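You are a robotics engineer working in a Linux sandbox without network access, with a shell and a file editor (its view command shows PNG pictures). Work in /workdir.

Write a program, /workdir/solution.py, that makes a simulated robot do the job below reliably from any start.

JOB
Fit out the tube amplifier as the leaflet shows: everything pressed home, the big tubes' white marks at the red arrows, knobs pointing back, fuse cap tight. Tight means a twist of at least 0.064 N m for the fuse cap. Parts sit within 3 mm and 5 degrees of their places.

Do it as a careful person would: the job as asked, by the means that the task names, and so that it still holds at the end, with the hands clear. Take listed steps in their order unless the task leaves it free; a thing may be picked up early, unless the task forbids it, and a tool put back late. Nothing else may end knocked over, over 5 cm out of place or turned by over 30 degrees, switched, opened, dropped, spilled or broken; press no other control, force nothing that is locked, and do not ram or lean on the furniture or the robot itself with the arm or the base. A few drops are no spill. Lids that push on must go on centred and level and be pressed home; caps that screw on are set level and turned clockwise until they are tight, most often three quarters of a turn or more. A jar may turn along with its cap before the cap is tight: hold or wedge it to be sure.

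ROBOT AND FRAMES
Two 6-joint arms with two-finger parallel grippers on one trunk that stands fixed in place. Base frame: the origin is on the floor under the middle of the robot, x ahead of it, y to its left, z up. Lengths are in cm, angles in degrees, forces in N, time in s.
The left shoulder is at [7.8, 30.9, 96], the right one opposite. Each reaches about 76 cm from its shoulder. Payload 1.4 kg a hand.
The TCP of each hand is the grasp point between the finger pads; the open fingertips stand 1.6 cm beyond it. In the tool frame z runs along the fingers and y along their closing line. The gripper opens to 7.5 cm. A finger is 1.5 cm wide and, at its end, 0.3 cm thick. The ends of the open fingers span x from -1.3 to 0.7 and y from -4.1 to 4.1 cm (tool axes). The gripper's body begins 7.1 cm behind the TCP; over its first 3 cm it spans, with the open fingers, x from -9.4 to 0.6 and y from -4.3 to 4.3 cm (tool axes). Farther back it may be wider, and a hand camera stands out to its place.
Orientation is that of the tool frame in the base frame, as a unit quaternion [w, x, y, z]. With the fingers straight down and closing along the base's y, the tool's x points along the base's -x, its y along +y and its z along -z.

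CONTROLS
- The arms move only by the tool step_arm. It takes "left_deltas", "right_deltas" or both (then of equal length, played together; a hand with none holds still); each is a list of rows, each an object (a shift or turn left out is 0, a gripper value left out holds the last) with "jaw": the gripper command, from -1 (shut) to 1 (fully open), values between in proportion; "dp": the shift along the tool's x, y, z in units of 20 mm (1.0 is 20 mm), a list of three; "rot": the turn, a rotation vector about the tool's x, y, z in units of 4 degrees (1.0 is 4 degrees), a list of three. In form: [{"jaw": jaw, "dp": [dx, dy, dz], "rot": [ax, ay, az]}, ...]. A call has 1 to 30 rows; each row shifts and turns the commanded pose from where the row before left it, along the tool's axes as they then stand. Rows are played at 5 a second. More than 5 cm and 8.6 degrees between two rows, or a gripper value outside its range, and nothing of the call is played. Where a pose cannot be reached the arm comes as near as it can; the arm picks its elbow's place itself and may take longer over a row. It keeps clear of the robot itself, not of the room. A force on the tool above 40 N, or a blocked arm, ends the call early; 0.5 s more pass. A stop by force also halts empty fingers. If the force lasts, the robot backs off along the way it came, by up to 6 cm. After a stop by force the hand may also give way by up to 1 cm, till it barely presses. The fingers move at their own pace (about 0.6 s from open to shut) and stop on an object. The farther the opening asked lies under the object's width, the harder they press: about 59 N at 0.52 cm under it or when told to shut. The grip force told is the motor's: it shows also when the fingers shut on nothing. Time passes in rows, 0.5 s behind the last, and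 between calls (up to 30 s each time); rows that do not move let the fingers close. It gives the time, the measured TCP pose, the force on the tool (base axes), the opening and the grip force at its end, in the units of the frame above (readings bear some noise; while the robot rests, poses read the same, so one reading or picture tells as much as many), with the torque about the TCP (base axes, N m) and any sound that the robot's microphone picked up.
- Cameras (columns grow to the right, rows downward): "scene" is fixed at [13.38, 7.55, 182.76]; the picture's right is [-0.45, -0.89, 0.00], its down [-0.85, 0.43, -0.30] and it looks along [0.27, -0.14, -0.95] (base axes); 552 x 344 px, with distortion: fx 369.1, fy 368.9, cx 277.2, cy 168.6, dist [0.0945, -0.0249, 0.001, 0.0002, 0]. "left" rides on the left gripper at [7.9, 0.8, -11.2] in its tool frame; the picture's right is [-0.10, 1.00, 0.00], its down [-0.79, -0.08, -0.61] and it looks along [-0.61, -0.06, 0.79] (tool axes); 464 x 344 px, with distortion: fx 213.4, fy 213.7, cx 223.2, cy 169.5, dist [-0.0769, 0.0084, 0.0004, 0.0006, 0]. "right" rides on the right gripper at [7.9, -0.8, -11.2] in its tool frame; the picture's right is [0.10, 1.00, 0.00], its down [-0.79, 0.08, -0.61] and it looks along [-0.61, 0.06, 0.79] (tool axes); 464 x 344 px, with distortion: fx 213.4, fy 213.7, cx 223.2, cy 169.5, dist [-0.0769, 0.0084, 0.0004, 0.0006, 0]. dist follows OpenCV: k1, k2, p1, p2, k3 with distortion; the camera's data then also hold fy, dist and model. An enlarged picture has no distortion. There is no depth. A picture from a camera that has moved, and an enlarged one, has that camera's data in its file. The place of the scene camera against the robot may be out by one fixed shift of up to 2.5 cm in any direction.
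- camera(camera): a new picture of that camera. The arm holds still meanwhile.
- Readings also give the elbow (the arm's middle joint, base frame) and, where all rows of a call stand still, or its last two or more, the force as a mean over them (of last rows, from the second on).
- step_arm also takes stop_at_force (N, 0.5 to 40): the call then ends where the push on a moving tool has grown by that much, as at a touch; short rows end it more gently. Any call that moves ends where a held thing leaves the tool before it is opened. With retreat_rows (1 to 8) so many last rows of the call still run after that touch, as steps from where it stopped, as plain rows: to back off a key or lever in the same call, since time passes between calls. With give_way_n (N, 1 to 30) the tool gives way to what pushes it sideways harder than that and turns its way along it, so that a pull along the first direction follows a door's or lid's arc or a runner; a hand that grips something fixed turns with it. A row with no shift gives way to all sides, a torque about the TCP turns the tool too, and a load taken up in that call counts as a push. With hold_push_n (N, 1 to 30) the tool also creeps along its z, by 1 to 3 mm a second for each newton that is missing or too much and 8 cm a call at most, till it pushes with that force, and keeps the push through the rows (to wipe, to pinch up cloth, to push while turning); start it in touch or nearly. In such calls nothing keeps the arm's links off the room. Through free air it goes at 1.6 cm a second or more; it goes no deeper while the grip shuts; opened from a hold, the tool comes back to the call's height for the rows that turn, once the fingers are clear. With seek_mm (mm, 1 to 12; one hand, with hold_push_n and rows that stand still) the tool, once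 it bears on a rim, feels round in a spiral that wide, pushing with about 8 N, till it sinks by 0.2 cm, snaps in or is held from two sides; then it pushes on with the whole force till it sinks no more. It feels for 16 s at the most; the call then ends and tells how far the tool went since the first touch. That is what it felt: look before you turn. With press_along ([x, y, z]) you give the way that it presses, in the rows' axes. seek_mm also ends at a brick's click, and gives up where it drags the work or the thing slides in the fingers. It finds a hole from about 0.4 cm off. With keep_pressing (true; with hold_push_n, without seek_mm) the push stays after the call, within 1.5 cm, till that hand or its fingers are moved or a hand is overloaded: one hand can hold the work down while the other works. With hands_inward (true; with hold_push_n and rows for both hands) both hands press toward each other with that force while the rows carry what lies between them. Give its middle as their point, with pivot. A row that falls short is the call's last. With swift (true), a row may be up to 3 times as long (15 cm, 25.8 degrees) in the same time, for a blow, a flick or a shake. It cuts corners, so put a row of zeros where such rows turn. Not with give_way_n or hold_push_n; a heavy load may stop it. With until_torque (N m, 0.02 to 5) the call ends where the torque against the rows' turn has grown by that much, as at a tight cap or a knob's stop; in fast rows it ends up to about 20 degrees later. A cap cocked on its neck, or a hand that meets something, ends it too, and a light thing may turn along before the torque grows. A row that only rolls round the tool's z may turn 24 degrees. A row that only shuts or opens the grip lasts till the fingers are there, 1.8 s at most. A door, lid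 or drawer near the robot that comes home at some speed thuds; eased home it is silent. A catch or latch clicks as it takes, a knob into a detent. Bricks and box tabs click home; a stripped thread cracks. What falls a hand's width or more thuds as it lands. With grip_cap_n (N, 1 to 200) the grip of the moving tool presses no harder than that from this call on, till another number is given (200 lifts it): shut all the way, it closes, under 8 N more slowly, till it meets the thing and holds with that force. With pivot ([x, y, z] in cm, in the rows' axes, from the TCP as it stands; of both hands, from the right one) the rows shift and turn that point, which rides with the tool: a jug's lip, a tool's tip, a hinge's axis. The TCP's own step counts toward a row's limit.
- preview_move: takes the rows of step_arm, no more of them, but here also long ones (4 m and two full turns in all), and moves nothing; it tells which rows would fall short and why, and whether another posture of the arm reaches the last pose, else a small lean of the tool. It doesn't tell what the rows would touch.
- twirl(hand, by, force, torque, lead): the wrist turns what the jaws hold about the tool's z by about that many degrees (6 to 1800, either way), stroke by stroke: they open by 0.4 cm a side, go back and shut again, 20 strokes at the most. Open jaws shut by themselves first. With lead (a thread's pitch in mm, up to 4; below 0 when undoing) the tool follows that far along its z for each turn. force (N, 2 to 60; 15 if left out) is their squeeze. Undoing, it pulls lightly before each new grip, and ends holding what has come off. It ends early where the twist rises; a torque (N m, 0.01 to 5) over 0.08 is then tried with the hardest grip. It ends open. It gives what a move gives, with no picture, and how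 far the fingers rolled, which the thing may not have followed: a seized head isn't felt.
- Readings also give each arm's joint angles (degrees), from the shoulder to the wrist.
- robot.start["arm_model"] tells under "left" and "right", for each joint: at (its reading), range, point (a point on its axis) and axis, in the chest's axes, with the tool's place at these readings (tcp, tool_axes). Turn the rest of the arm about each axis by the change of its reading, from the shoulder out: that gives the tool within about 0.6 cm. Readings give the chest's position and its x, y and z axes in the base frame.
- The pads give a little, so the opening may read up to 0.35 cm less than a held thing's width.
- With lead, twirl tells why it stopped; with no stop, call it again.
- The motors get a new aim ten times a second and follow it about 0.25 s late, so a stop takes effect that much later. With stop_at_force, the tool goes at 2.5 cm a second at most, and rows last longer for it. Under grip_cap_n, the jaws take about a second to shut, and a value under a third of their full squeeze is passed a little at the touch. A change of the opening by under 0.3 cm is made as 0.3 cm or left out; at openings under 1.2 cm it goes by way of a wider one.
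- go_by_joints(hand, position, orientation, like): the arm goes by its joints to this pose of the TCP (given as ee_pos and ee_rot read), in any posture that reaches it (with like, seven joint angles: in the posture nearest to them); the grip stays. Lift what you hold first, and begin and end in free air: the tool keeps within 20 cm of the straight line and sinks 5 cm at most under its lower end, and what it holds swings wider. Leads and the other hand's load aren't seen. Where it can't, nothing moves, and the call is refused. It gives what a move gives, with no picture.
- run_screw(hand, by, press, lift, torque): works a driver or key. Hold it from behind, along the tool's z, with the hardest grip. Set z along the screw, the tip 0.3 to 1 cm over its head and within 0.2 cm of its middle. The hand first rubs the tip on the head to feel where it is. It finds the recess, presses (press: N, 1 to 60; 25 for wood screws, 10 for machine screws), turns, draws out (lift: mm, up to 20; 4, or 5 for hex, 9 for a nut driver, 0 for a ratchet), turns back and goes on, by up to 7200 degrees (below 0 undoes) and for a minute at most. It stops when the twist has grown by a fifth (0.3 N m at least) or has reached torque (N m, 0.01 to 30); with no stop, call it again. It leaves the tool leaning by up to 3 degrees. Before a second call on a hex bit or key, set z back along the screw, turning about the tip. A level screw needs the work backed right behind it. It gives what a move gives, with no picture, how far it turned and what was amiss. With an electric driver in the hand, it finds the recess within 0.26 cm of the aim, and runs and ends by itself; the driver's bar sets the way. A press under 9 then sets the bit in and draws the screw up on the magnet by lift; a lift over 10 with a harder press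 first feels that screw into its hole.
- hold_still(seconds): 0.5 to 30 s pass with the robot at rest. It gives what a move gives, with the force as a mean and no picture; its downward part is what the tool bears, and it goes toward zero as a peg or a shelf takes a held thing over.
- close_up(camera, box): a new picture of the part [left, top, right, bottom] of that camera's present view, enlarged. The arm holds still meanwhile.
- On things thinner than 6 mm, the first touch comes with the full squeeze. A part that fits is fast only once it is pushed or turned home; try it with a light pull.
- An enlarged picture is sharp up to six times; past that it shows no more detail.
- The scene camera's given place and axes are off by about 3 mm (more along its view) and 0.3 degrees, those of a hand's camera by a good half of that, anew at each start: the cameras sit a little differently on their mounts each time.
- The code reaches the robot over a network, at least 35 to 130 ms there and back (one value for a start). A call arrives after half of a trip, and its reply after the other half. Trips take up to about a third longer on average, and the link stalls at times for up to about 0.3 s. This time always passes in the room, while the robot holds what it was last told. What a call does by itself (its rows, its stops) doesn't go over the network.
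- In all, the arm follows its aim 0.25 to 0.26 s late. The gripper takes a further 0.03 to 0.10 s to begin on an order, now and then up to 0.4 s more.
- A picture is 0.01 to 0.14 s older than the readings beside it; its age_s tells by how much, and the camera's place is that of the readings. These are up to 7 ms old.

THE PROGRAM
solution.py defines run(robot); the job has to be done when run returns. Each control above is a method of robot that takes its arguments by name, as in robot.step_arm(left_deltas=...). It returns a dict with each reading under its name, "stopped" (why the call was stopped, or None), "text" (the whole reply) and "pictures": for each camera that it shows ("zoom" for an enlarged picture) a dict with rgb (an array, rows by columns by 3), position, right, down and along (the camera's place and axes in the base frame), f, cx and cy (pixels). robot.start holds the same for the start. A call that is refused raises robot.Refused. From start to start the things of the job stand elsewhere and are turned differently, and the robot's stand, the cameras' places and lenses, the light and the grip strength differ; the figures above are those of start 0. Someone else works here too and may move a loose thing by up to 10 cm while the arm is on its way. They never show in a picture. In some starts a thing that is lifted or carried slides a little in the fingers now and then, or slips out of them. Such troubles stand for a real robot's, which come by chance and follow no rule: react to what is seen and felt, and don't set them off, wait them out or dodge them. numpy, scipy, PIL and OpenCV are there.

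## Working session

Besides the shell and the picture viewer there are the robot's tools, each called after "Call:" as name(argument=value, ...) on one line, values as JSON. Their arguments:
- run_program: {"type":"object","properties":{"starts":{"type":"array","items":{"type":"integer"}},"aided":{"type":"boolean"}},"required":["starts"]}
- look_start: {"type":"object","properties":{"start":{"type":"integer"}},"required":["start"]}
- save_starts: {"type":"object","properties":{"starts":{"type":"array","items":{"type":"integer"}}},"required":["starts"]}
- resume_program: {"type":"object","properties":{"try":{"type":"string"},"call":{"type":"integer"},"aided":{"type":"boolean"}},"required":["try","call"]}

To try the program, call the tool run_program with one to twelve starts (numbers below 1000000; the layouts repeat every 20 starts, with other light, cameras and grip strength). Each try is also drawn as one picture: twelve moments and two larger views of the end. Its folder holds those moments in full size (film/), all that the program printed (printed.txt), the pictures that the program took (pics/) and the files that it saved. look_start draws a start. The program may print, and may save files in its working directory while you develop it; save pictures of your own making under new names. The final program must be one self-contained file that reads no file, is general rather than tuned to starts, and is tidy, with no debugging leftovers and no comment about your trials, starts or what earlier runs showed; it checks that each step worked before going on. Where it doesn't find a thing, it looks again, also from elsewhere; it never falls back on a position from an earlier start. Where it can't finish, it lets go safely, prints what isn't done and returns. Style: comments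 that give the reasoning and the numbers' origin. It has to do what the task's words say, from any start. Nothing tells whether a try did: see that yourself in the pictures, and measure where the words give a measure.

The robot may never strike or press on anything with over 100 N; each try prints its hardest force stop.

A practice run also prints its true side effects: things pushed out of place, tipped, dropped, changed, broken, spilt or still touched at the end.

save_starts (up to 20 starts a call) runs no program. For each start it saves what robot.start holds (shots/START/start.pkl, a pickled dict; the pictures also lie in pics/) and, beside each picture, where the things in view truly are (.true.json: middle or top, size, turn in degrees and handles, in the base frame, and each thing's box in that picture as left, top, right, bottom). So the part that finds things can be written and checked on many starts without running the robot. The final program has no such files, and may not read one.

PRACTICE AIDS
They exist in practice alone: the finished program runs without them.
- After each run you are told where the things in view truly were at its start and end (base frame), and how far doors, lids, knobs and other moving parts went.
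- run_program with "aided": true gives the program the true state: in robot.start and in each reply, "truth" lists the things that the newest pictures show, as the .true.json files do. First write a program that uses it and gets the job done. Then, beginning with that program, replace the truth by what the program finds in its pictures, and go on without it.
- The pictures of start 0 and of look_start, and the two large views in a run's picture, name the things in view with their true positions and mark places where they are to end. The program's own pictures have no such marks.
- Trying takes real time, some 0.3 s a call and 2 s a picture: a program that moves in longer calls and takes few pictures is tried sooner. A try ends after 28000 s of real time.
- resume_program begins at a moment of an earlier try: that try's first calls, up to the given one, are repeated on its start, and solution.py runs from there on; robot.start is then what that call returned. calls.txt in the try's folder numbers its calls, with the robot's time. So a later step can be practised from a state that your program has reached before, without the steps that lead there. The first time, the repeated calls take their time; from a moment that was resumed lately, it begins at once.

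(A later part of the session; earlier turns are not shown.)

```bash
cd /workdir && cat src/a_geom.py src/b_edges.py src/c_kit.py
```

```text
import cv2
import numpy as np
from scipy.spatial.transform import Rotation

UP = np.array([0.0, 0.0, 1.0])


# ------------------------------------------------------------------ poses
# A pose is a 4x4 matrix; lengths are in cm, angles in radians unless a name or comment says degrees.

def turn(vector):
    return cv2.Rodrigues(np.asarray(vector, float))[0]


def turn_z(degrees):
    return turn([0.0, 0.0, np.radians(degrees)])


def turn_vector(matrix):
    return Rotation.from_matrix(matrix).as_rotvec()


def pose(rotation=None, position=(0.0, 0.0, 0.0)):
    T = np.eye(4)
    if rotation is not None:
        T[:3, :3] = rotation
    T[:3, 3] = position
    return T


def inverse(T):
    return pose(T[:3, :3].T, -T[:3, :3].T @ T[:3, 3])


def apply(T, points):
    return np.asarray(points, float) @ T[:3, :3].T + T[:3, 3]


def moved(T, step):
    """T shifted by step[:3] and turned about its own origin by step[3:], both in the outer frame's axes."""
    return pose(turn(step[3:]) @ T[:3, :3], T[:3, 3] + step[:3])


def gap(T, U):
    """The step that takes U to T."""
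    return np.r_[T[:3, 3] - U[:3, 3], turn_vector(T[:3, :3] @ U[:3, :3].T)]


def unit(v):
    return v / np.maximum(np.linalg.norm(v, axis=-1, keepdims=True), 1e-12)


def wrap(degrees):
    return (degrees + 180.0) % 360.0 - 180.0


# ------------------------------------------------------------------ pictures and edge fitting

class Shot:
    """One picture with its lens. Where the camera stood is kept apart, since that is what gets fitted."""

    def __init__(self, picture):
        self.rgb = np.ascontiguousarray(picture["rgb"]).astype(np.float32)
        self.f = np.array([picture["f"], picture.get("fy", picture["f"])], float)
        self.centre = np.array([picture["cx"], picture["cy"]], float)
        self.dist = np.asarray(picture.get("dist", np.zeros(5)), float)
        axes = np.array([picture["right"], picture["down"], picture["along"]], float).T
        self.told = pose(Rotation.from_matrix(axes).as_matrix(), picture["position"])
        self.size = np.array(self.rgb.shape[1::-1])

    def pixels(self, seen):
        """Pixels of points given in the camera's frame."""
        xy = seen[..., :2] / np.maximum(seen[..., 2:], 0.5)
        if self.dist.any():
            k1, k2, p1, p2, k3 = self.dist
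            x, y = xy[..., 0], xy[..., 1]
            r2 = np.minimum(x * x + y * y, 2.5)      # the lens polynomial folds back outside the picture
            k = 1 + r2 * (k1 + r2 * (k2 + r2 * k3))
            xy = np.stack([x * k + 2 * p1 * x * y + p2 * (r2 + 2 * x * x),
                           y * k + 2 * p2 * x * y + p1 * (r2 + 2 * y * y)], -1)
        return xy * self.f + self.centre

    def holds(self, pixels, margin=3):
        return ((pixels >= margin) & (pixels <= self.size - 1 - margin)).all(-1)

    def sample(self, pixels):
        grid = pixels.reshape(len(pixels), -1, 2).astype(np.float32)
        values = cv2.remap(self.rgb, grid, None, cv2.INTER_LINEAR, borderMode=cv2.BORDER_REPLICATE)
        return values.reshape(pixels.shape[:-1] + (3,))


# What an edge looks like from its left to its right, going along it: any step in colour, a dark or a light
# line, a step to the darker or the lighter, or a step away from the mat's blue or the paint's red.
STEP, DARK_LINE, LIGHT_LINE, DARKER, LIGHTER, LESS_BLUE, LESS_RED = range(7)


class Edges:
    """Sample points on edges: place, direction, look, width (for lines), weight and the side they face."""

    def __init__(self, points=(), along=(), look=STEP, width=0.0, weight=1.0, facing=(0, 0, 0)):
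        self.points = np.reshape(points, (-1, 3)).astype(float)
        count = len(self.points)
        self.along = np.broadcast_to(np.reshape(along, (-1, 3)), (count, 3))
        self.facing = np.broadcast_to(np.reshape(facing, (-1, 3)), (count, 3))
        self.look, self.width, self.weight = (np.broadcast_to(v, count) for v in (look, width, weight))

    def fields(self):
        return self.points, self.along, self.look, self.width, self.weight, self.facing

    def __getitem__(self, keep):
        return Edges(*(field[keep] for field in self.fields()))

    def __len__(self):
        return len(self.points)

    def placed(self, T):
        R = T[:3, :3]
        return Edges(apply(T, self.points), self.along @ R.T, self.look, self.width, self.weight, self.facing @ R.T)


def joined(pieces):
    return Edges(*(np.concatenate(field) for field in zip(*(piece.fields() for piece in pieces))))


def line(a, b, pitch=0.5, **style):
    a, b = np.asarray(a, float), np.asarray(b, float)
    count = max(1, round(np.linalg.norm(b - a) / pitch))
    return Edges(a + np.outer((np.arange(count) + 0.5) / count, b - a), unit(b - a), **style)


def circle(centre, radius, count=16, side=0, **style):
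    """A level circle, anticlockwise from above. side=1: seen only on the near side, as at a cylinder's foot."""
    angle = (np.arange(count) + 0.5) * 2 * np.pi / count
    out = np.stack([np.cos(angle), np.sin(angle), 0 * angle], 1)
    return Edges(np.asarray(centre, float) + radius * out, np.cross(UP, out), facing=side * out, **style)


def edge_response(shot, at, normal, look, width, reach):
    """How well each place within reach (pixels) across an edge fits that edge's look."""
    pad = 6
    across = np.arange(-reach - pad, reach + pad + 1, dtype=np.float32)
    tangent = normal[:, ::-1] * [1, -1]
    grid = (at[:, None, None] + across[:, None, None] * normal[:, None, None]
            + np.array([-1.5, 0, 1.5])[:, None] * tangent[:, None, None])
    colour = shot.sample(grid).mean(2)
    level = colour.mean(2)
    scale = 25 + cv2.blur(level, (5, 1))       # contrast is taken against the local brightness, for sun and shade

    def filtered(values, kernel):
        return cv2.filter2D(values, -1, np.float32([kernel]))

    slope = filtered(colour, [-0.25, -0.75, 0, 0.75, 0.25]) / scale[..., None]
    red, green, blue = np.moveaxis(slope, 2, 0)
    response = np.select([look[:, None] == kind for kind in (DARKER, LIGHTER, LESS_BLUE, LESS_RED)],
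                         [-slope.mean(2), slope.mean(2), red - blue, green + blue - red], np.linalg.norm(slope, axis=2) / 1.7)
    lines = (look == DARK_LINE) | (look == LIGHT_LINE)
    sigmas = np.clip(np.round(width * 0.45), 1, 3)
    for sigma in np.unique(sigmas[lines]):
        rows = lines & (sigmas == sigma)
        x = np.arange(-pad, pad + 1) / sigma
        kernel = (x * x - 1) * np.exp(-x * x / 2)
        kernel -= kernel.mean()
        sign = np.where(look[rows] == DARK_LINE, 1, -1)[:, None]
        response[rows] = sign * filtered(level[rows], 3 * kernel / np.abs(kernel).sum()) / scale[rows]
    return response[:, pad:-pad]


def edge_candidates(response, count=3, floor=0.035):
    """Offsets (sub-pixel) and strengths of the strongest peaks in each row."""
    before, here, after = response[:, :-2], response[:, 1:-1], response[:, 2:]
    peak = np.where((here >= before) & (here > after) & (here > floor), here, 0)
    best = np.argsort(-peak, axis=1)[:, :count]
    a, b, c, strength = (np.take_along_axis(v, best, 1) for v in (before, here, after, peak))
    offset = best + 1 - response.shape[1] // 2 + 0.5 * (a - c) / np.minimum(a - 2 * b + c, -1e-6)
    strength = np.where(strength > 0.3 * strength[:, :1], strength, 0)
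    return np.where(strength > 0, offset, 1e4), strength


def project_edges(shot, edges):
    """For edges in the camera's frame: pixels, the normals to their right, and line widths in pixels."""
    at = shot.pixels(edges.points)
    tangent = unit(shot.pixels(edges.points + 0.01 * edges.along) - at)
    return at, tangent[:, ::-1] * [-1, 1], edges.width * shot.f[0] / np.maximum(edges.points[:, 2], 1)


class Fit:
    """Outcome of fit_edges: the parameters, their information matrix, and the share of samples that agree."""

    def __init__(self, x, information, share, hits):
        self.x, self.information, self.share, self.hits = x, information, share, hits

    def spread(self):
        return np.sqrt(np.diag(np.linalg.inv(self.information)))


def fit_edges(shots, model, x, prior_x, prior_information, reaches=(8, 4, 3)):
    """Fits parameters x so that model(x), edges in the camera's frame, lies on the pictures' edges.

    model(x, chosen) returns the edges and a token for the samples that are in view; with that token passed
    back it returns the same samples, which keeps the differences for the Jacobian consistent.
    Each sample keeps a few candidate edges and follows the nearest, under a Tukey weight.
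    """
    x = np.array(x, float)
    information, share, hits = prior_information, 0.0, 0
    for reach in reaches:
        edges, chosen = model(x, None)
        nudged = [model(x + 1e-4 * e, chosen)[0].points for e in np.eye(len(x))]
        rows = []
        for shot in shots:
            at, normal, width = project_edges(shot, edges)
            keep = shot.holds(at) & (edges.points[:, 2] > 3)
            if keep.any():
                at, normal = at[keep], normal[keep]
                slope = np.stack([((shot.pixels(p[keep]) - at) * normal).sum(1) / 1e-4 for p in nudged], 1)
                found = edge_candidates(edge_response(shot, at, normal, edges.look[keep], width[keep], reach + 1))
                rows.append((slope, *found, edges.weight[keep]))
        if not rows:
            return Fit(x, prior_information, 0.0, 0)
        slope, offset, strength, weight = (np.concatenate(v) for v in zip(*rows))
        step = np.zeros(len(x))
        for limit in np.geomspace(reach + 1, max(1.2, reach / 3), 8):
            miss = offset - (slope @ step)[:, None]
            nearest = np.argmin(np.abs(miss), 1)[:, None]
            miss, power = (np.take_along_axis(v, nearest, 1)[:, 0] for v in (miss, strength))
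            # One sample is good to about 0.6 px, allowing for errors that neighbours share.
            w = weight * np.minimum(power / 0.12, 1) * np.clip(1 - (miss / limit) ** 2, 0, 1) ** 2 / 0.6 ** 2
            information = prior_information + slope.T @ (w[:, None] * slope)
            step += np.linalg.solve(information, slope.T @ (w * miss) + prior_information @ (prior_x - x - step))
        x += step
        agree = np.abs(miss) < 1.0
        share, hits = float(np.average(agree, weights=weight)), int(agree.sum())
    return Fit(x, information, share, hits)


def search_edges(shot, model, x, covariance, reach, tries=3):
    """Rough parameters for fit_edges where the guess x may be off by up to reach pixels.

    Every sample's response across its edge is tabled once; clouds of parameters drawn from the covariance
    are scored against that table and narrowed round their best members. Gives one guess for each try.
    """
    edges, chosen = model(x, None)
    at, normal, width = project_edges(shot, edges)
    keep = shot.holds(at) & (edges.points[:, 2] > 3)
    if keep.sum() < 8:
        return [x]
    at, normal = at[keep], normal[keep]
    slope = np.stack([((shot.pixels(model(x + 1e-4 * e, chosen)[0].points[keep]) - at) * normal).sum(1) / 1e-4
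                      for e in np.eye(len(x))], 1).astype(np.float32)
    response = np.clip(edge_response(shot, at, normal, edges.look[keep], width[keep], reach), 0, 0.2)
    response = (response * edges.weight[keep, None]).astype(np.float32)
    tables = []
    for blur in (7, 5, 5, 3, 3, 1):
        table = cv2.blur(cv2.dilate(response, np.ones((1, blur))), (blur + 2, 1))
        table -= 0.7 * cv2.blur(table, (31, 1))       # busy surroundings must not count as a match
        table[:, [0, -1]] = 0
        tables.append(table)
    random = np.random.default_rng(0)
    precision, guesses = np.linalg.inv(covariance), []
    for _ in range(tries):
        cloud = random.multivariate_normal(np.zeros(len(x)), covariance, 6000)
        for table in tables:
            column = np.clip(cloud.astype(np.float32) @ slope.T + reach + 0.5, 0, 2 * reach).astype(int)
            score = table[np.arange(len(at)), column].mean(1) - 2e-4 * ((cloud @ precision) * cloud).sum(1)
            best = cloud[np.argsort(-score)[:40]]
            scatter = random.multivariate_normal(np.zeros(len(x)), 0.3 * np.cov(best.T) + 1e-3 * covariance, 2000)
            cloud = np.vstack([best, best[random.integers(0, 20, 2000)] + scatter])
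        guesses.append(x + best[0])
    return guesses


def locate_edges(shots, model, x, covariance, reach):
    """Searches in the first picture, fits every guess to all pictures and keeps the one that agrees best."""
    precision = np.linalg.inv(covariance)
    fits = []
    for guess in search_edges(shots[0], model, x, covariance, reach):
        rough = fit_edges(shots[:1], model, guess, x, precision, (6, 4))
        fits.append(fit_edges(shots, model, rough.x, x, precision, (5, 3)))
    return max(fits, key=lambda fit: fit.share)


# ------------------------------------------------------------------ the kit
# The kit's own shape, measured by fitting it to many hand-camera views. Its frame has the origin in the middle
# of the chassis top, x toward the back (the transformers), y to the left, z up. Where the kit stands, and
# where its parts are, is found anew in the pictures.

MAT_Z = -5.06
MAT = (-16.1, 10.1, -34.1, 34.1)                       # x from, to, y from, to
CHASSIS = (-10.0, 10.0, -17.0, 17.0, MAT_Z, -0.06)     # the same, then z from, to; the print lies 0.06 above the top
TRANSFORMERS = [(4.4, 9.8, 6.7, 15.3, 0.0, 6.6), (4.4, 9.4, -3.5, 3.5, 0.0, 5.4)]
STANDS = {"output": (-15.0, -10.0, 20.0, 32.5, MAT_Z, -3.43), "rectifier": (-7.5, -2.5, 27.5, 32.5, MAT_Z, -3.43),
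          "fuse": (-6.0, -3.0, 20.0, 23.0, MAT_Z, -3.81), "driver": (-0.3, 3.3, -33.8, -19.5, MAT_Z, -3.81)}
LEAFLET = (12.0, 30.0, -18.0, 18.0, MAT_Z, 8.0)        # its foot; higher up it leans away
RECTIFIER_SOCKET, OUTPUT_SOCKETS = (0.0, 13.0), [(0.0, 0.0), (0.0, 6.5)]
DRIVER_SOCKETS = [(6.0, -12.5), (0.0, -6.5), (0.0, -12.5)]
FUSE_HOLDER = (-6.6, 13.0)
SHAFTS = [(-6.6, 4.5), (-6.6, -1.0), (-6.6, -6.5), (-6.6, -12.0)]
OCTAL_TOP, NOVAL_TOP, HOLDER_TOP, SHAFT_TOP = 1.48, 0.82, 2.13, 1.5
BOXES = [CHASSIS, *TRANSFORMERS, *STANDS.values()]
# Upright cylinders as x, y, radius, z from, to.
FIXED_POSTS = ([(*xy, 1.7, 0.0, OCTAL_TOP) for xy in [RECTIFIER_SOCKET] + OUTPUT_SOCKETS]
               + [(*xy, 1.1, 0.0, NOVAL_TOP) for xy in DRIVER_SOCKETS] + [(*FUSE_HOLDER, 0.85, 0.0, 1.3),
                                                                           (*FUSE_HOLDER, 0.55, 0.0, HOLDER_TOP)]
               + [(*xy, 0.35, 0.0, SHAFT_TOP) for xy in SHAFTS])


def outline(x0, x1, y0, y1, z, pitch, **style):
    """The sides of a level rectangle, anticlockwise from above: right, back, left, front."""
    corners = [(x0, y0, z), (x1, y0, z), (x1, y1, z), (x0, y1, z)]
    return [line(corners[i], corners[(i + 1) % 4], pitch, **style) for i in range(4)]


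def kit_edges():
    """Every edge of the bare kit that shows well in any light."""
    pieces = [line((-4.1, -16, 0), (-4.1, 16, 0), look=DARK_LINE, width=0.1)]     # the printed red line
    angle = np.radians(np.linspace(-135, 135, 11))                                # the scale round each shaft
    spokes = np.stack([np.cos(angle), np.sin(angle), 0 * angle], 1)
    pieces += [Edges(np.array([*xy, 0]) + 1.55 * spokes, spokes, DARK_LINE, 0.07, 1.5) for xy in SHAFTS]
    for x, y in [RECTIFIER_SOCKET] + OUTPUT_SOCKETS:
        arrow = [(x - 1.77, y, 0), (x - 2.61, y + 0.38, 0), (x - 2.61, y - 0.38, 0)]
        pieces += [line(arrow[i], arrow[(i + 1) % 3], 0.42, look=LIGHTER) for i in range(3)]
        pieces += [circle((x, y, OCTAL_TOP), 1.007, 12, look=LIGHTER), circle((x, y, OCTAL_TOP), 1.707, 16, weight=0.5)]
    pieces += [circle((*xy, NOVAL_TOP), 0.647, 10, look=LIGHTER) for xy in DRIVER_SOCKETS]
    pieces += [circle((*FUSE_HOLDER, HOLDER_TOP), 0.307, 8, look=LIGHTER),
               circle((*FUSE_HOLDER, 0), 0.865, 12, side=1, look=LIGHTER)]
    right, back, left, front = outline(*CHASSIS[:4], -0.079, 0.6, look=DARKER)
    back.look, back.weight = np.full(len(back), STEP), back.weight * 0.3          # against table or leaflet
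    pieces += [right, back, left, front]
    for side, facing in zip(outline(*CHASSIS[:4], MAT_Z, 1.0, look=LESS_RED, weight=0.5),
                            [(0, -1, 0), (1, 0, 0), (0, 1, 0), (-1, 0, 0)]):
        side.facing = np.tile(facing, (len(side), 1))
        pieces.append(side)
    pieces += outline(*MAT, MAT_Z, 0.8, look=LESS_BLUE)
    for stand in STANDS.values():
        pieces += outline(*stand[:4], stand[5], 0.65)
    return joined(pieces)


KIT_EDGES = kit_edges()


def hidden(eye, points, posts):
    """Which points are out of sight from the eye, behind the kit's boxes or behind upright posts."""
    ray = points - eye
    ray = np.where(np.abs(ray) < 1e-9, 1e-9, ray)
    end = 1 - 0.25 / np.linalg.norm(ray, axis=1)       # a point is not hidden by the surface that it lies on
    covered = np.zeros(len(points), bool)
    for box in BOXES:
        a, b = (np.array(box[0::2]) + 0.05 - eye) / ray, (np.array(box[1::2]) - 0.05 - eye) / ray
        enter, leave = np.minimum(a, b).max(1), np.maximum(a, b).min(1)
        covered |= (enter < leave) & (enter < end) & (leave > 0)
    flat = (ray[:, :2] ** 2).sum(1)
    for x, y, radius, z0, z1 in posts:
        to = np.array([x, y]) - eye[:2]
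        middle = ray[:, :2] @ to / flat
        half2 = middle ** 2 - (to @ to - radius ** 2) / flat
        half = np.sqrt(np.maximum(half2, 0))
        a, b = (z0 - eye[2]) / ray[:, 2], (z1 - 0.03 - eye[2]) / ray[:, 2]
        enter, leave = np.maximum(middle - half, np.minimum(a, b)), np.minimum(middle + half, np.maximum(a, b))
        covered |= (half2 > 0) & (enter < leave) & (enter < end) & (leave > 0)
    return covered


def kit_model(camera, posts, covered=None):
    """The model for fit_edges whose six parameters move the camera (given in the kit's frame)."""
    def model(x, chosen):
        T = moved(camera, x)
        if chosen is None:
            eye, points = T[:3, 3], KIT_EDGES.points
            seen = apply(inverse(T), points)
            keep = (seen[:, 2] > 3) & (((eye - points) * KIT_EDGES.facing).sum(1) >= 0)
            keep &= ~hidden(eye, points, FIXED_POSTS + posts)
            chosen = KIT_EDGES[keep if covered is None else keep & ~covered(seen)]
        return chosen.placed(inverse(T)), chosen
    return model


def find_kit(shot):
    """The kit's pose in the base frame from a picture taken from above, with the share of edges that agree.

    The picture is laid flat at about table height, and a plan of the blue mat with the pale chassis on it is
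    tried at every place and turn. Fitting the edges then gives the true height, from the kit's known size.
    """
    cell, height = 1.0, 77.0
    xs, ys = np.arange(0, 120, cell), np.arange(-75, 75, cell)
    grid = np.stack(np.broadcast_arrays(xs[:, None], ys[None, :], height), -1)
    pixels = shot.pixels(apply(inverse(shot.told), grid))
    red, green, blue = np.moveaxis(shot.sample(pixels) + 8, -1, 0)
    inside = shot.holds(pixels, 0)
    mat = (np.clip((blue / red - 1.1) * 3, 0, 1) * inside).astype(np.float32)
    pale = (np.clip(np.minimum(blue, green) / 60 - 0.8, 0, 1) * (blue > 0.55 * red) * (1 - mat) * inside).astype(np.float32)
    span = np.arange(-42, 43) * cell
    plan = np.stack(np.broadcast_arrays(span[:, None], span[None, :], 0.0), -1)

    def within(points, box, margin):
        return ((points[..., :2] > np.array(box[0:4:2]) - margin) & (points[..., :2] < np.array(box[1:4:2]) + margin)).all(-1)

    best = []
    for yaw in range(-180, 180, 4):
        local = plan @ turn_z(yaw)
        top = within(local, CHASSIS, 0)
        want_mat = np.where(within(local, MAT, 0), 1.0 - 2 * top, -1.0 * within(local, MAT, 4))
        score = cv2.filter2D(mat, -1, np.float32(want_mat), borderType=cv2.BORDER_CONSTANT)
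        score += 0.5 * cv2.filter2D(pale, -1, np.float32(top), borderType=cv2.BORDER_CONSTANT)
        i, j = np.unravel_index(score.argmax(), score.shape)
        best.append((score[i, j], yaw, xs[i], ys[j]))
    _, yaw, x, y = max(best)
    guess = pose(turn_z(yaw), (x, y, height - MAT_Z - 1.5))

    def model(x, chosen):
        camera = inverse(moved(guess, x)) @ shot.told
        return kit_model(camera, [])(np.zeros(6), chosen)

    sight = unit(guess[:3, 3] - shot.told[:3, 3])
    covariance = np.diag(np.array([1.5, 1.5, 1.0, 0.005, 0.005, 0.04]) ** 2)
    covariance[:3, :3] += 4.0 ** 2 * np.outer(sight, sight)       # the height was a guess
    fit = locate_edges([shot], model, np.zeros(6), covariance, 30)
    found = moved(guess, fit.x)
    return pose(turn([0, 0, turn_vector(found[:3, :3])[2]]), found[:3, 3]), fit.share
```

```bash
cd /workdir && cat src/d_arm.py src/f_plan.py
```

```text
# ------------------------------------------------------------------ the arm

FULL_OPENING = 7.5
# One finger in the tool frame, as x, thickness outward from its inner face, z (measured in side views).
FINGER = np.array([(0.7, 0, 1.6), (-0.4, 0, 1.6), (0.7, 0.35, 1.6), (-0.4, 0.35, 1.6), (0.7, 0, -6.0), (0.7, 3.2, -6.0),
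                   (-6.5, 0, -3.8), (-6.5, 2.6, -3.8), (-9.3, 0, -6.0), (-9.3, 3.2, -6.0)])
# Per joint, from the shoulder out: how far friction leaves it behind its command (measured on slow moves).
FRICTION = np.radians([0.2, 0.6, 0.35, 0.1, 0.25, 0.2])
JERK = np.radians([0.05, 0.1, 0.22, 0.13, 0.08, 0.08])             # how far a small step lands off, by stick and slip
STIFFNESS = np.array([80.0, 80.0, 80.0, 10.0, 10.0, 10.0])       # N m a radian, from torque against lag in a push


def hand_rotation(yaw, tilt):
    """Closing line level; yaw (degrees) is where the hand faces, tilt how far the fingers rise toward there."""
    return turn_z(yaw) @ turn([0, -np.radians(tilt), 0]) @ np.diag([-1.0, 1.0, -1.0])


class Chain:
    """The arm's six joints, from robot.start["arm_model"]."""

    def __init__(self, model, chest):
        self.joints = [i for i, (low, high) in enumerate(model["range"]) if high > low]
        self.rest = np.radians(model["at"])[self.joints]
        self.limits = np.radians(model["range"])[self.joints]
        self.points = apply(chest, model["point"])[self.joints]
        self.axes = unit(np.array(model["axis"])[self.joints] @ chest[:3, :3].T)
        self.tool = chest @ pose(Rotation.from_matrix(np.array(model["tool_axes"]).T).as_matrix(), model["tcp"])

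    def walk(self, q):
        """The tool's pose, and each joint's point and axis."""
        T, points, axes = np.eye(4), np.empty((6, 3)), np.empty((6, 3))
        for i in range(6):
            points[i], axes[i] = apply(T, self.points[i]), T[:3, :3] @ self.axes[i]
            R = turn(self.axes[i] * (q[i] - self.rest[i]))
            T = T @ pose(R, self.points[i] - R @ self.points[i])
        return T @ self.tool, points, axes

    def pose(self, q):
        return self.walk(q)[0]

    def jacobian(self, q):
        T, points, axes = self.walk(q)
        return np.vstack([np.cross(axes, T[:3, 3] - points).T, axes.T])

    def solve(self, T, q):
        """Joint angles near q that reach T, or None."""
        scale = np.array([1, 1, 1, 20, 20, 20.0])
        for _ in range(40):
            miss = gap(T, self.pose(q)) * scale
            if np.linalg.norm(miss) < 1e-3:
                return q
            J = self.jacobian(q) * scale[:, None]
            step = np.linalg.solve(J.T @ J + 0.05 * np.eye(6), J.T @ miss)
            q = np.clip(q + step * min(1, 0.35 / np.abs(step).max()), *self.limits.T)
        return None

    def room(self, q):
        """Degrees left to the nearest joint limit."""
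        return np.degrees(np.minimum(q - self.limits[:, 0], self.limits[:, 1] - q).min())

    def leverage(self, q):
        """Gravity's lever on each joint, about 1 for a level forearm; the masses are rough guesses."""
        T, points, axes = self.walk(q)
        hand = 0.6 * points[5] + 0.4 * T[:3, 3]
        masses = np.array([hand, 0.25 * points[2] + 0.35 * points[3] + 0.4 * hand, 0.45 * points[3] + 0.55 * hand] + [hand] * 3)
        return (axes * np.cross(masses - points, -UP)).sum(1) / 30


class Calibration:
    """A Kalman filter from the motors' angles to where hand and camera truly are against the kit.

    The links stand off their motors by a fixed angle, a sag under gravity and the gears' play; what these do
    not explain is slack, which is forgotten as the joint travels. Every look at the kit updates all of it.
    """
    OFFSET, SAG, PLAY, SLACK, KIT, MOUNT = (slice(6 * i, 6 * i + 6) for i in range(6))
    SLACK_SIZE = np.radians([0.15, 0.12, 0.12, 0.12, 0.1, 0.1])

    def __init__(self, chain, kit, mount):
        self.chain, self.kit, self.mount = chain, kit, mount
        self.x = np.zeros(36)
        self.x[self.SAG] = np.radians([0, 0.4, 0.8, 0.8, 0, 0])
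        self.x[self.PLAY] = np.radians([0.15, 0, 0, 0, 0.08, 0.07])
        self.P = np.diag(np.r_[np.radians([1.0, 2.2, 2.2, 2.2, 1.5, 1.5]), np.radians([0.01, 0.8, 1.0, 1.0, 1.0, 0.1]),
                               np.radians([0.07, 0.05, 0.07, 0.04, 0.04, 0.03]), self.SLACK_SIZE,
                               1.2, 1.2, 0.6, np.radians([0.03, 0.03, 0.3]), 0.15, 0.15, 0.15, np.radians([0.2] * 3)] ** 2)

    def play(self):
        return self.x[self.PLAY]

    def links(self, q, way, x):
        return q + x[self.OFFSET] + x[self.SAG] * self.chain.leverage(q) - x[self.PLAY] * way + x[self.SLACK]

    def tool(self, q, way, x=None):
        x = self.x if x is None else x
        return inverse(moved(self.kit, x[self.KIT])) @ self.chain.pose(self.links(q, way, x))

    def camera_mount(self, x=None):
        return moved(self.mount, (self.x if x is None else x)[self.MOUNT])

    def camera(self, q, way, x=None):
        return self.tool(q, way, x) @ self.camera_mount(x)

    def motors(self, tool, way, q):
        """Motor angles near q that put the tool at this pose in the kit's frame, or None."""
        links = self.chain.solve(moved(self.kit, self.x[self.KIT]) @ tool, q)
        if links is None:
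            return None
        q = links
        for _ in range(3):
            q = q + links - self.links(q, way, self.x)
        return q

    def travelled(self, angles):
        keep = np.ones(36)
        keep[self.SLACK] = np.exp(-np.abs(angles) / 0.25 - 0.05)
        self.x *= keep
        self.P *= np.outer(keep, keep)
        self.P[self.SLACK, self.SLACK] += np.diag((1 - keep[self.SLACK] ** 2) * self.SLACK_SIZE ** 2)

    def expect(self, q, way):
        """The camera's expected pose, how it depends on the state, and its covariance."""
        camera = self.camera(q, way)
        H = np.stack([gap(self.camera(q, way, self.x + 1e-5 * e), camera) / 1e-5 for e in np.eye(36)], 1)
        return camera, H, H @ self.P @ H.T

    def learn(self, H, step, information):
        """Takes in a fit that had this filter's covariance as its prior."""
        S = H @ self.P @ H.T
        gain = self.P @ H.T @ np.linalg.inv(S)
        self.x += gain @ step
        self.P -= gain @ (S - np.linalg.inv(information)) @ gain.T
        self.P = (self.P + self.P.T) / 2


class Arm:
    """One arm with its camera. Poses are the true ones, in the kit's frame, unless they are called commands."""

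    def __init__(self, robot, side, kit):
        self.robot, self.side = robot, side
        start = robot.start
        chest = pose(np.array(start["chest axes"], float).T, start["chest position"])
        self.chain = Chain(start["arm_model"][side], chest)
        self.q, self.way, self.calibration = self.chain.rest, np.zeros(6), None
        self.read(start)
        self.command = self.reading
        self.lag = np.array([-FRICTION, FRICTION])      # behind the command, turning backward and forward
        view = Shot(start["pictures"][side])
        self.lens, self.size = (view.f, view.centre), view.size
        self.calibration = Calibration(self.chain, kit, inverse(self.reading) @ view.told)

    def read(self, reply):
        self.reply = reply
        w, x, y, z = reply[self.side + "_ee_rot"]
        self.reading = pose(Rotation.from_quat([x, y, z, w]).as_matrix(), reply[self.side + "_ee_pos"])
        self.opening = reply[self.side + "_gripper_width"]
        self.force = np.array(reply[self.side + "_wrist_force"])
        self.moment = np.array(reply[self.side + "_moment"])
        # Angles (to 0.045 degrees) and pose (to 0.02 cm and 0.07 degrees) are rounded apart, so both count.
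        told = np.radians(reply[self.side + "_joint angles"])[self.chain.joints]
        scale = np.radians(0.045) / np.r_[[0.02] * 3, np.radians([0.07] * 3)]
        J = self.chain.jacobian(told) * scale[:, None]
        q = told + np.linalg.solve(J.T @ J + np.eye(6), J.T @ (gap(self.reading, self.chain.pose(told)) * scale))
        self.way = np.clip(self.way + (q - self.q) / np.radians(0.15), -1, 1)
        if self.calibration:
            self.calibration.travelled(q - self.q)
        self.q = q

    def tool(self):
        return self.calibration.tool(self.q, self.way)

    def camera(self):
        return self.calibration.camera(self.q, self.way)

    def motors(self, tool, way=None):
        return self.calibration.motors(tool, self.way if way is None else way, self.q)

    # -- moving

    def send(self, commands, opening=None, **options):
        """Plays commanded poses, a row to each; gives why the robot stopped early, or None."""
        poses, last = [], self.command
        for T in commands:
            step = gap(T, last)
            count = int(max(np.linalg.norm(step[:3]) / 4.9, np.degrees(np.linalg.norm(step[3:])) / 8.5)) + 1
            poses += [moved(last, step * (i + 1) / count) for i in range(count)]
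            last = T
        for first in range(0, len(poses), 30):
            rows, last = [], self.command
            for T in poses[first:first + 30]:
                step = inverse(last) @ T
                rows.append({"dp": (step[:3, 3] / 2).tolist(), "rot": (np.degrees(turn_vector(step[:3, :3])) / 4).tolist()})
                last = T
            if opening is not None:
                rows[0]["jaw"] = float(np.clip(2 * opening / FULL_OPENING - 1, -1, 1))
            self.read(self.robot.step_arm(**{self.side + "_deltas": rows}, **options))
            self.command = last
            fell_short = any("out of reach" in key for key in self.reply)
            if self.reply["stopped"] or fell_short or "hold_push_n" in options:
                self.command = self.reading         # the robot has given up the command
            if self.reply["stopped"] or fell_short:
                return self.reply["stopped"] or "out of reach"
        return None

    def commanded_angles(self):
        q = self.chain.solve(self.command, self.q)
        return self.q if q is None else q

    def ramp(self, q0, q1, pace):
        """Commands along the joints' straight way, easing in and out; pace is the mean cm to a row."""
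        marks = [self.chain.pose(q0 + (q1 - q0) * t) for t in np.linspace(0, 1, 7)]
        steps = np.array([gap(a, b) for a, b in zip(marks, marks[1:])])
        length, angle = np.linalg.norm(steps[:, :3], axis=1).max() * 6, np.linalg.norm(steps[:, 3:], axis=1).max() * 6
        count = int(np.ceil(max(length / pace, np.degrees(angle) / 5.3, 1)))      # peak 1.57 times the mean, under 8.6
        return [self.chain.pose(q0 + (q1 - q0) * (1 - np.cos(np.pi * i / count)) / 2) for i in range(1, count + 1)]

    def lead(self, way):
        """How far the command has to run ahead of joints that turn these ways."""
        return self.lag.mean(0) + way * (self.lag[1] - self.lag[0]) / 2

    def learn_lag(self, way):
        lag = np.clip(self.commanded_angles() - self.q, -1.5 * FRICTION - 0.008, 1.5 * FRICTION + 0.008)
        self.lag += 0.5 * np.array([way < 0, way > 0]) * (lag - self.lag)

    def travel(self, tools, pace=3.0, opening=None):
        """A free move by the joints' straight way from pose to pose; good to about half a centimetre."""
        commands, command, q = [], self.commanded_angles(), self.q
        for tool in tools:
            before, q = q, self.calibration.motors(tool, self.way, q)
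            way = np.clip((q - before) / np.radians(0.5), -1, 1)
            commands += self.ramp(command, q + self.lead(way), pace)
            command = q + self.lead(way)
        stopped = self.send(commands + commands[-1:], opening)
        if not stopped:
            self.learn_lag(np.trunc(way))
        return stopped

    def glide(self, tool, pace=1.0, opening=None):
        """Like travel, but along a straight line, with the friction made up for from the first row on."""
        start, commands, q = self.tool(), [], self.q
        step = gap(tool, start)
        count = int(max(np.linalg.norm(step[:3]) / pace, np.degrees(np.linalg.norm(step[3:])) / 5)) + 2
        way = np.zeros(6)
        for i in range(1, count + 1):
            before, q = q, self.calibration.motors(moved(start, step * (1 - np.cos(np.pi * i / count)) / 2), self.way, q)
            way = np.clip(way + (q - before) / np.radians(0.15), -1, 1)
            command = self.commanded_angles() - self.q if i == 1 else command
            command = command + np.abs(way) * (self.lead(np.sign(way)) - command)
            commands.append(self.chain.pose(q + command + self.calibration.play() * np.abs(way) * (np.sign(way) - self.way)))
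        return self.send(commands + commands[-1:], opening)

    def miss(self, tool, point):
        """The step from where the tool is to a pose, taken at one of the tool's points."""
        now = self.tool()
        return np.r_[apply(tool, point) - apply(now, point), gap(tool, now)[3:]]

    def steer(self, tool, point=(0, 0, 0), spread=(0.05, 0.2, 0.5), tries=8):
        """Creeps to a pose nearby, to within about spread: level, upward (cm) and turned (degrees).

        The joints stick and slip, so each try moves only those whose gain outweighs their own jerk.
        """
        weight = 1 / np.array([spread[0], spread[0], spread[1], *np.radians([spread[2]] * 3)])
        for attempt in range(tries + 1):
            miss = self.miss(tool, point) * weight
            if np.linalg.norm(miss) < 1.3 + 0.1 * attempt:
                return True
            if attempt == tries:
                return False
            J = self.chain.jacobian(self.q)
            J[:3] += np.cross(J[3:].T, self.reading[:3, :3] @ point).T
            J = np.kron(np.eye(2), self.calibration.kit[:3, :3].T) @ J * weight[:, None]
            options = []
            for bits in range(1, 64):
                used = (bits >> np.arange(6)) % 2 == 1
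                A, want = J[:, used], np.zeros(6)
                want[used] = np.linalg.solve(A.T @ A + np.eye(used.sum()) / np.radians(1.5) ** 2, A.T @ miss)
                jerk = JERK * used * np.where(want * self.way < 0, 1.7, 1)
                options.append((np.sum((miss - J @ want) ** 2) + np.sum((J * jerk) ** 2), want.tolist()))
            want = np.array(min(options)[1])
            way, command = np.sign(want), self.commanded_angles()
            aim = np.where(way == 0, command, self.q + want + self.calibration.play() * (way - self.way) + self.lead(way))
            if self.send([self.chain.pose(command + (aim - command) * t) for t in (0.6, 0.9, 1)]):
                return False
            self.learn_lag(way)

    def strain(self, force, point):
        """What to add to the joints' commands for the tool to push with a force (kit's axes) at one of its points.

        The joints are springs of unlike strength, so a plain shift of the command would also push sideways.
        """
        force = self.calibration.kit[:3, :3] @ force
        lever = self.reading[:3, :3] @ point
        return self.chain.jacobian(self.q).T @ np.r_[force / 100, np.cross(lever, force) / 100] / STIFFNESS

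    # -- looking

    def covered(self, seen):
        """Which points, in the camera's frame, lie behind the gripper in the picture."""
        xy = seen[:, :2] / np.maximum(seen[:, 2:], 0.5)
        covered = xy[:, 1] > 0.3                      # the gripper's body
        for side in (-1, 1):
            corners = apply(inverse(self.calibration.camera_mount()), (FINGER + [0, self.opening / 2, 0]) * [1, side, 1])
            hull = cv2.convexHull(np.float32(corners[:, :2] / corners[:, 2:]), clockwise=False)[:, 0]
            along = unit(np.roll(hull, -1, 0) - hull)
            offset = xy[:, None] - hull
            covered |= (along[:, 0] * offset[..., 1] - along[:, 1] * offset[..., 0] > -0.02).all(1)
        return covered

    def picture(self, box=None):
        if box is None:
            return Shot(self.robot.camera(camera=self.side)["pictures"][self.side])
        return Shot(self.robot.close_up(camera=self.side, box=[int(round(v)) for v in box])["pictures"]["zoom"])

    def close_up(self, points, least=78):
        """An enlarged picture that holds these points; 78 px of the view is the sixfold limit of sharpness."""
        seen = apply(inverse(self.camera()), points)
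        pixels = seen[:, :2] / np.maximum(seen[:, 2:], 1) * self.lens[0] + self.lens[1]
        low, high = pixels.min(0), pixels.max(0)
        half = self.size * min(1, max(((high - low + 8) / self.size).max(), least / self.size[0])) / 2
        middle = np.clip((low + high) / 2, half, self.size - half)
        return self.picture([*(middle - half), *(middle + half)])

    def locate(self, shots, posts):
        """Finds the camera against the kit in these pictures, and learns from it. False if the kit wasn't found."""
        camera, H, covariance = self.calibration.expect(self.q, self.way)
        model = kit_model(camera, posts, self.covered)
        precision, zero = np.linalg.inv(covariance), np.zeros(6)
        unsure = np.sqrt(covariance.diagonal()[3:].max()) > np.radians(0.7)
        fit = None
        if not unsure:
            rough = fit_edges(shots[:1], model, zero, zero, precision, (6, 4))
            fit = fit_edges(shots, model, rough.x, zero, precision, (5, 3))
        if unsure or fit.share < 0.7:
            wide = locate_edges(shots, model, zero, covariance * (1 if unsure else 9), 45)
            wide = fit_edges(shots, model, wide.x, zero, precision, (3,))
            fit = wide if unsure or wide.share > fit.share else fit
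        self.fit = fit
        if fit.share < 0.5 or fit.hits < 60:
            return False
        self.calibration.learn(H, fit.x, fit.information)
        return True


# ------------------------------------------------------------------ room for the hand

def hand_points(opening):
    """Points over the fingers, the gripper's body, the wrist and the camera, in the tool frame."""
    points = []
    for z in np.arange(1.6, -7.2, -0.55):
        back = np.interp(-z, [-1.6, 0, 2.8, 3.9, 4.6], [-0.4, -1.8, -4.6, -6.6, -9.3])
        thickness = np.interp(-z, [-1.6, 0, 3, 7.1], [0.35, 0.75, 1.8, 3.2])
        points += [(x, side * (opening / 2 + y), z) for x in np.linspace(back, 0.7, int(2 - back)) for y in (0, thickness)
                   for side in (-1, 1)]

    def block(x, y, z):
        grid = np.stack(np.meshgrid(*(np.linspace(a, b, int((b - a) / 1.1) + 2) for a, b in (x, y, z))), -1).reshape(-1, 3)
        return grid[((grid == grid.min(0)) | (grid == grid.max(0))).any(1)]

    return np.vstack([points, block((-9.4, 0.7), (-4.4, 4.4), (-10.1, -7.1)), block((-8.5, 0.0), (-3.6, 3.6), (-24, -10.1)),
                      block((6.8, 10.0), (-2.4, 2.4), (-13.8, -10.6)), block((0.0, 7.0), (-1.5, 1.5), (-15.0, -12.5))])


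def clearance(points, posts):
    """The least distance from these points (kit's frame) to the mat, the kit's boxes and the posts."""
    least = points[:, 2].min() - MAT_Z
    for box in BOXES + [LEAFLET]:
        out = np.maximum(np.array(box[0::2]) - points, points - np.array(box[1::2]))
        least = min(least, (np.linalg.norm(np.maximum(out, 0), axis=1) + np.minimum(out.max(1), 0)).min())
    for x, y, radius, z0, z1 in FIXED_POSTS + posts:
        out = np.stack([np.hypot(points[:, 0] - x, points[:, 1] - y) - radius, points[:, 2] - z1], 1)
        least = min(least, (np.linalg.norm(np.maximum(out, 0), axis=1) + np.minimum(out.max(1), 0)).min())
    return least


def lifted(T, height):
    return pose(T[:3, :3], T[:3, 3] + height * UP)


def ease(arm, tool):
    """How freely the arm stands at a pose: degrees to the nearest joint limit (stretched counts as one), or -1."""
    q = arm.calibration.motors(tool, np.zeros(6), arm.chain.rest)
    return -1.0 if q is None else arm.chain.room(q)


def route(arm, goal, posts, load=()):
    """Poses that take the hand, with the points of its load, up, across and down to goal; None if there are none."""
    start = arm.tool()
    body = np.vstack([hand_points(arm.opening), np.reshape(load, (-1, 3))])
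    ends = min(2.0, clearance(apply(start, body), posts), clearance(apply(goal, body), posts))

    def raised(T, height):
        """A pose over T; where the arm is too short for that, the fingers point farther forward."""
        for lean in (0, 7, 14, 21):
            via = lifted(T, max(0, height - T[2, 3])) @ pose(turn([0, -np.radians(lean), 0]))
            if ease(arm, via) > 12:
                return via
        return T

    def free(a, b):
        qa, qb = (arm.calibration.motors(T, np.zeros(6), arm.chain.rest) for T in (a, b))
        count = int(np.linalg.norm(a[:3, 3] - b[:3, 3]) / 1.5 + np.degrees(np.abs(qa - qb).max()) / 8) + 2
        return min(clearance(apply(arm.calibration.tool(qa + (qb - qa) * t, np.zeros(6)), body), posts)
                   for t in np.linspace(0, 1, count))

    heights = sorted(((a, b) for a in range(0, 25, 4) for b in range(0, 25, 4)), key=sum)
    tried, best = set(), (-np.inf, None)
    for a, b in heights:
        key = (max(a, start[2, 3]), max(b, goal[2, 3]))
        if key in tried:
            continue
        tried.add(key)
        over_start, over_goal = raised(start, a), raised(goal, b)
        room = free(over_start, over_goal)
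        if room > best[0] and min(free(start, over_start), free(over_goal, goal)) > ends - 0.4:
            best = room, [via for via, end in ((over_start, start), (over_goal, goal)) if via[2, 3] > end[2, 3]] + [goal]
            if room > 2.0:
                break
    return best[1] if best[0] > 0.8 else None
```

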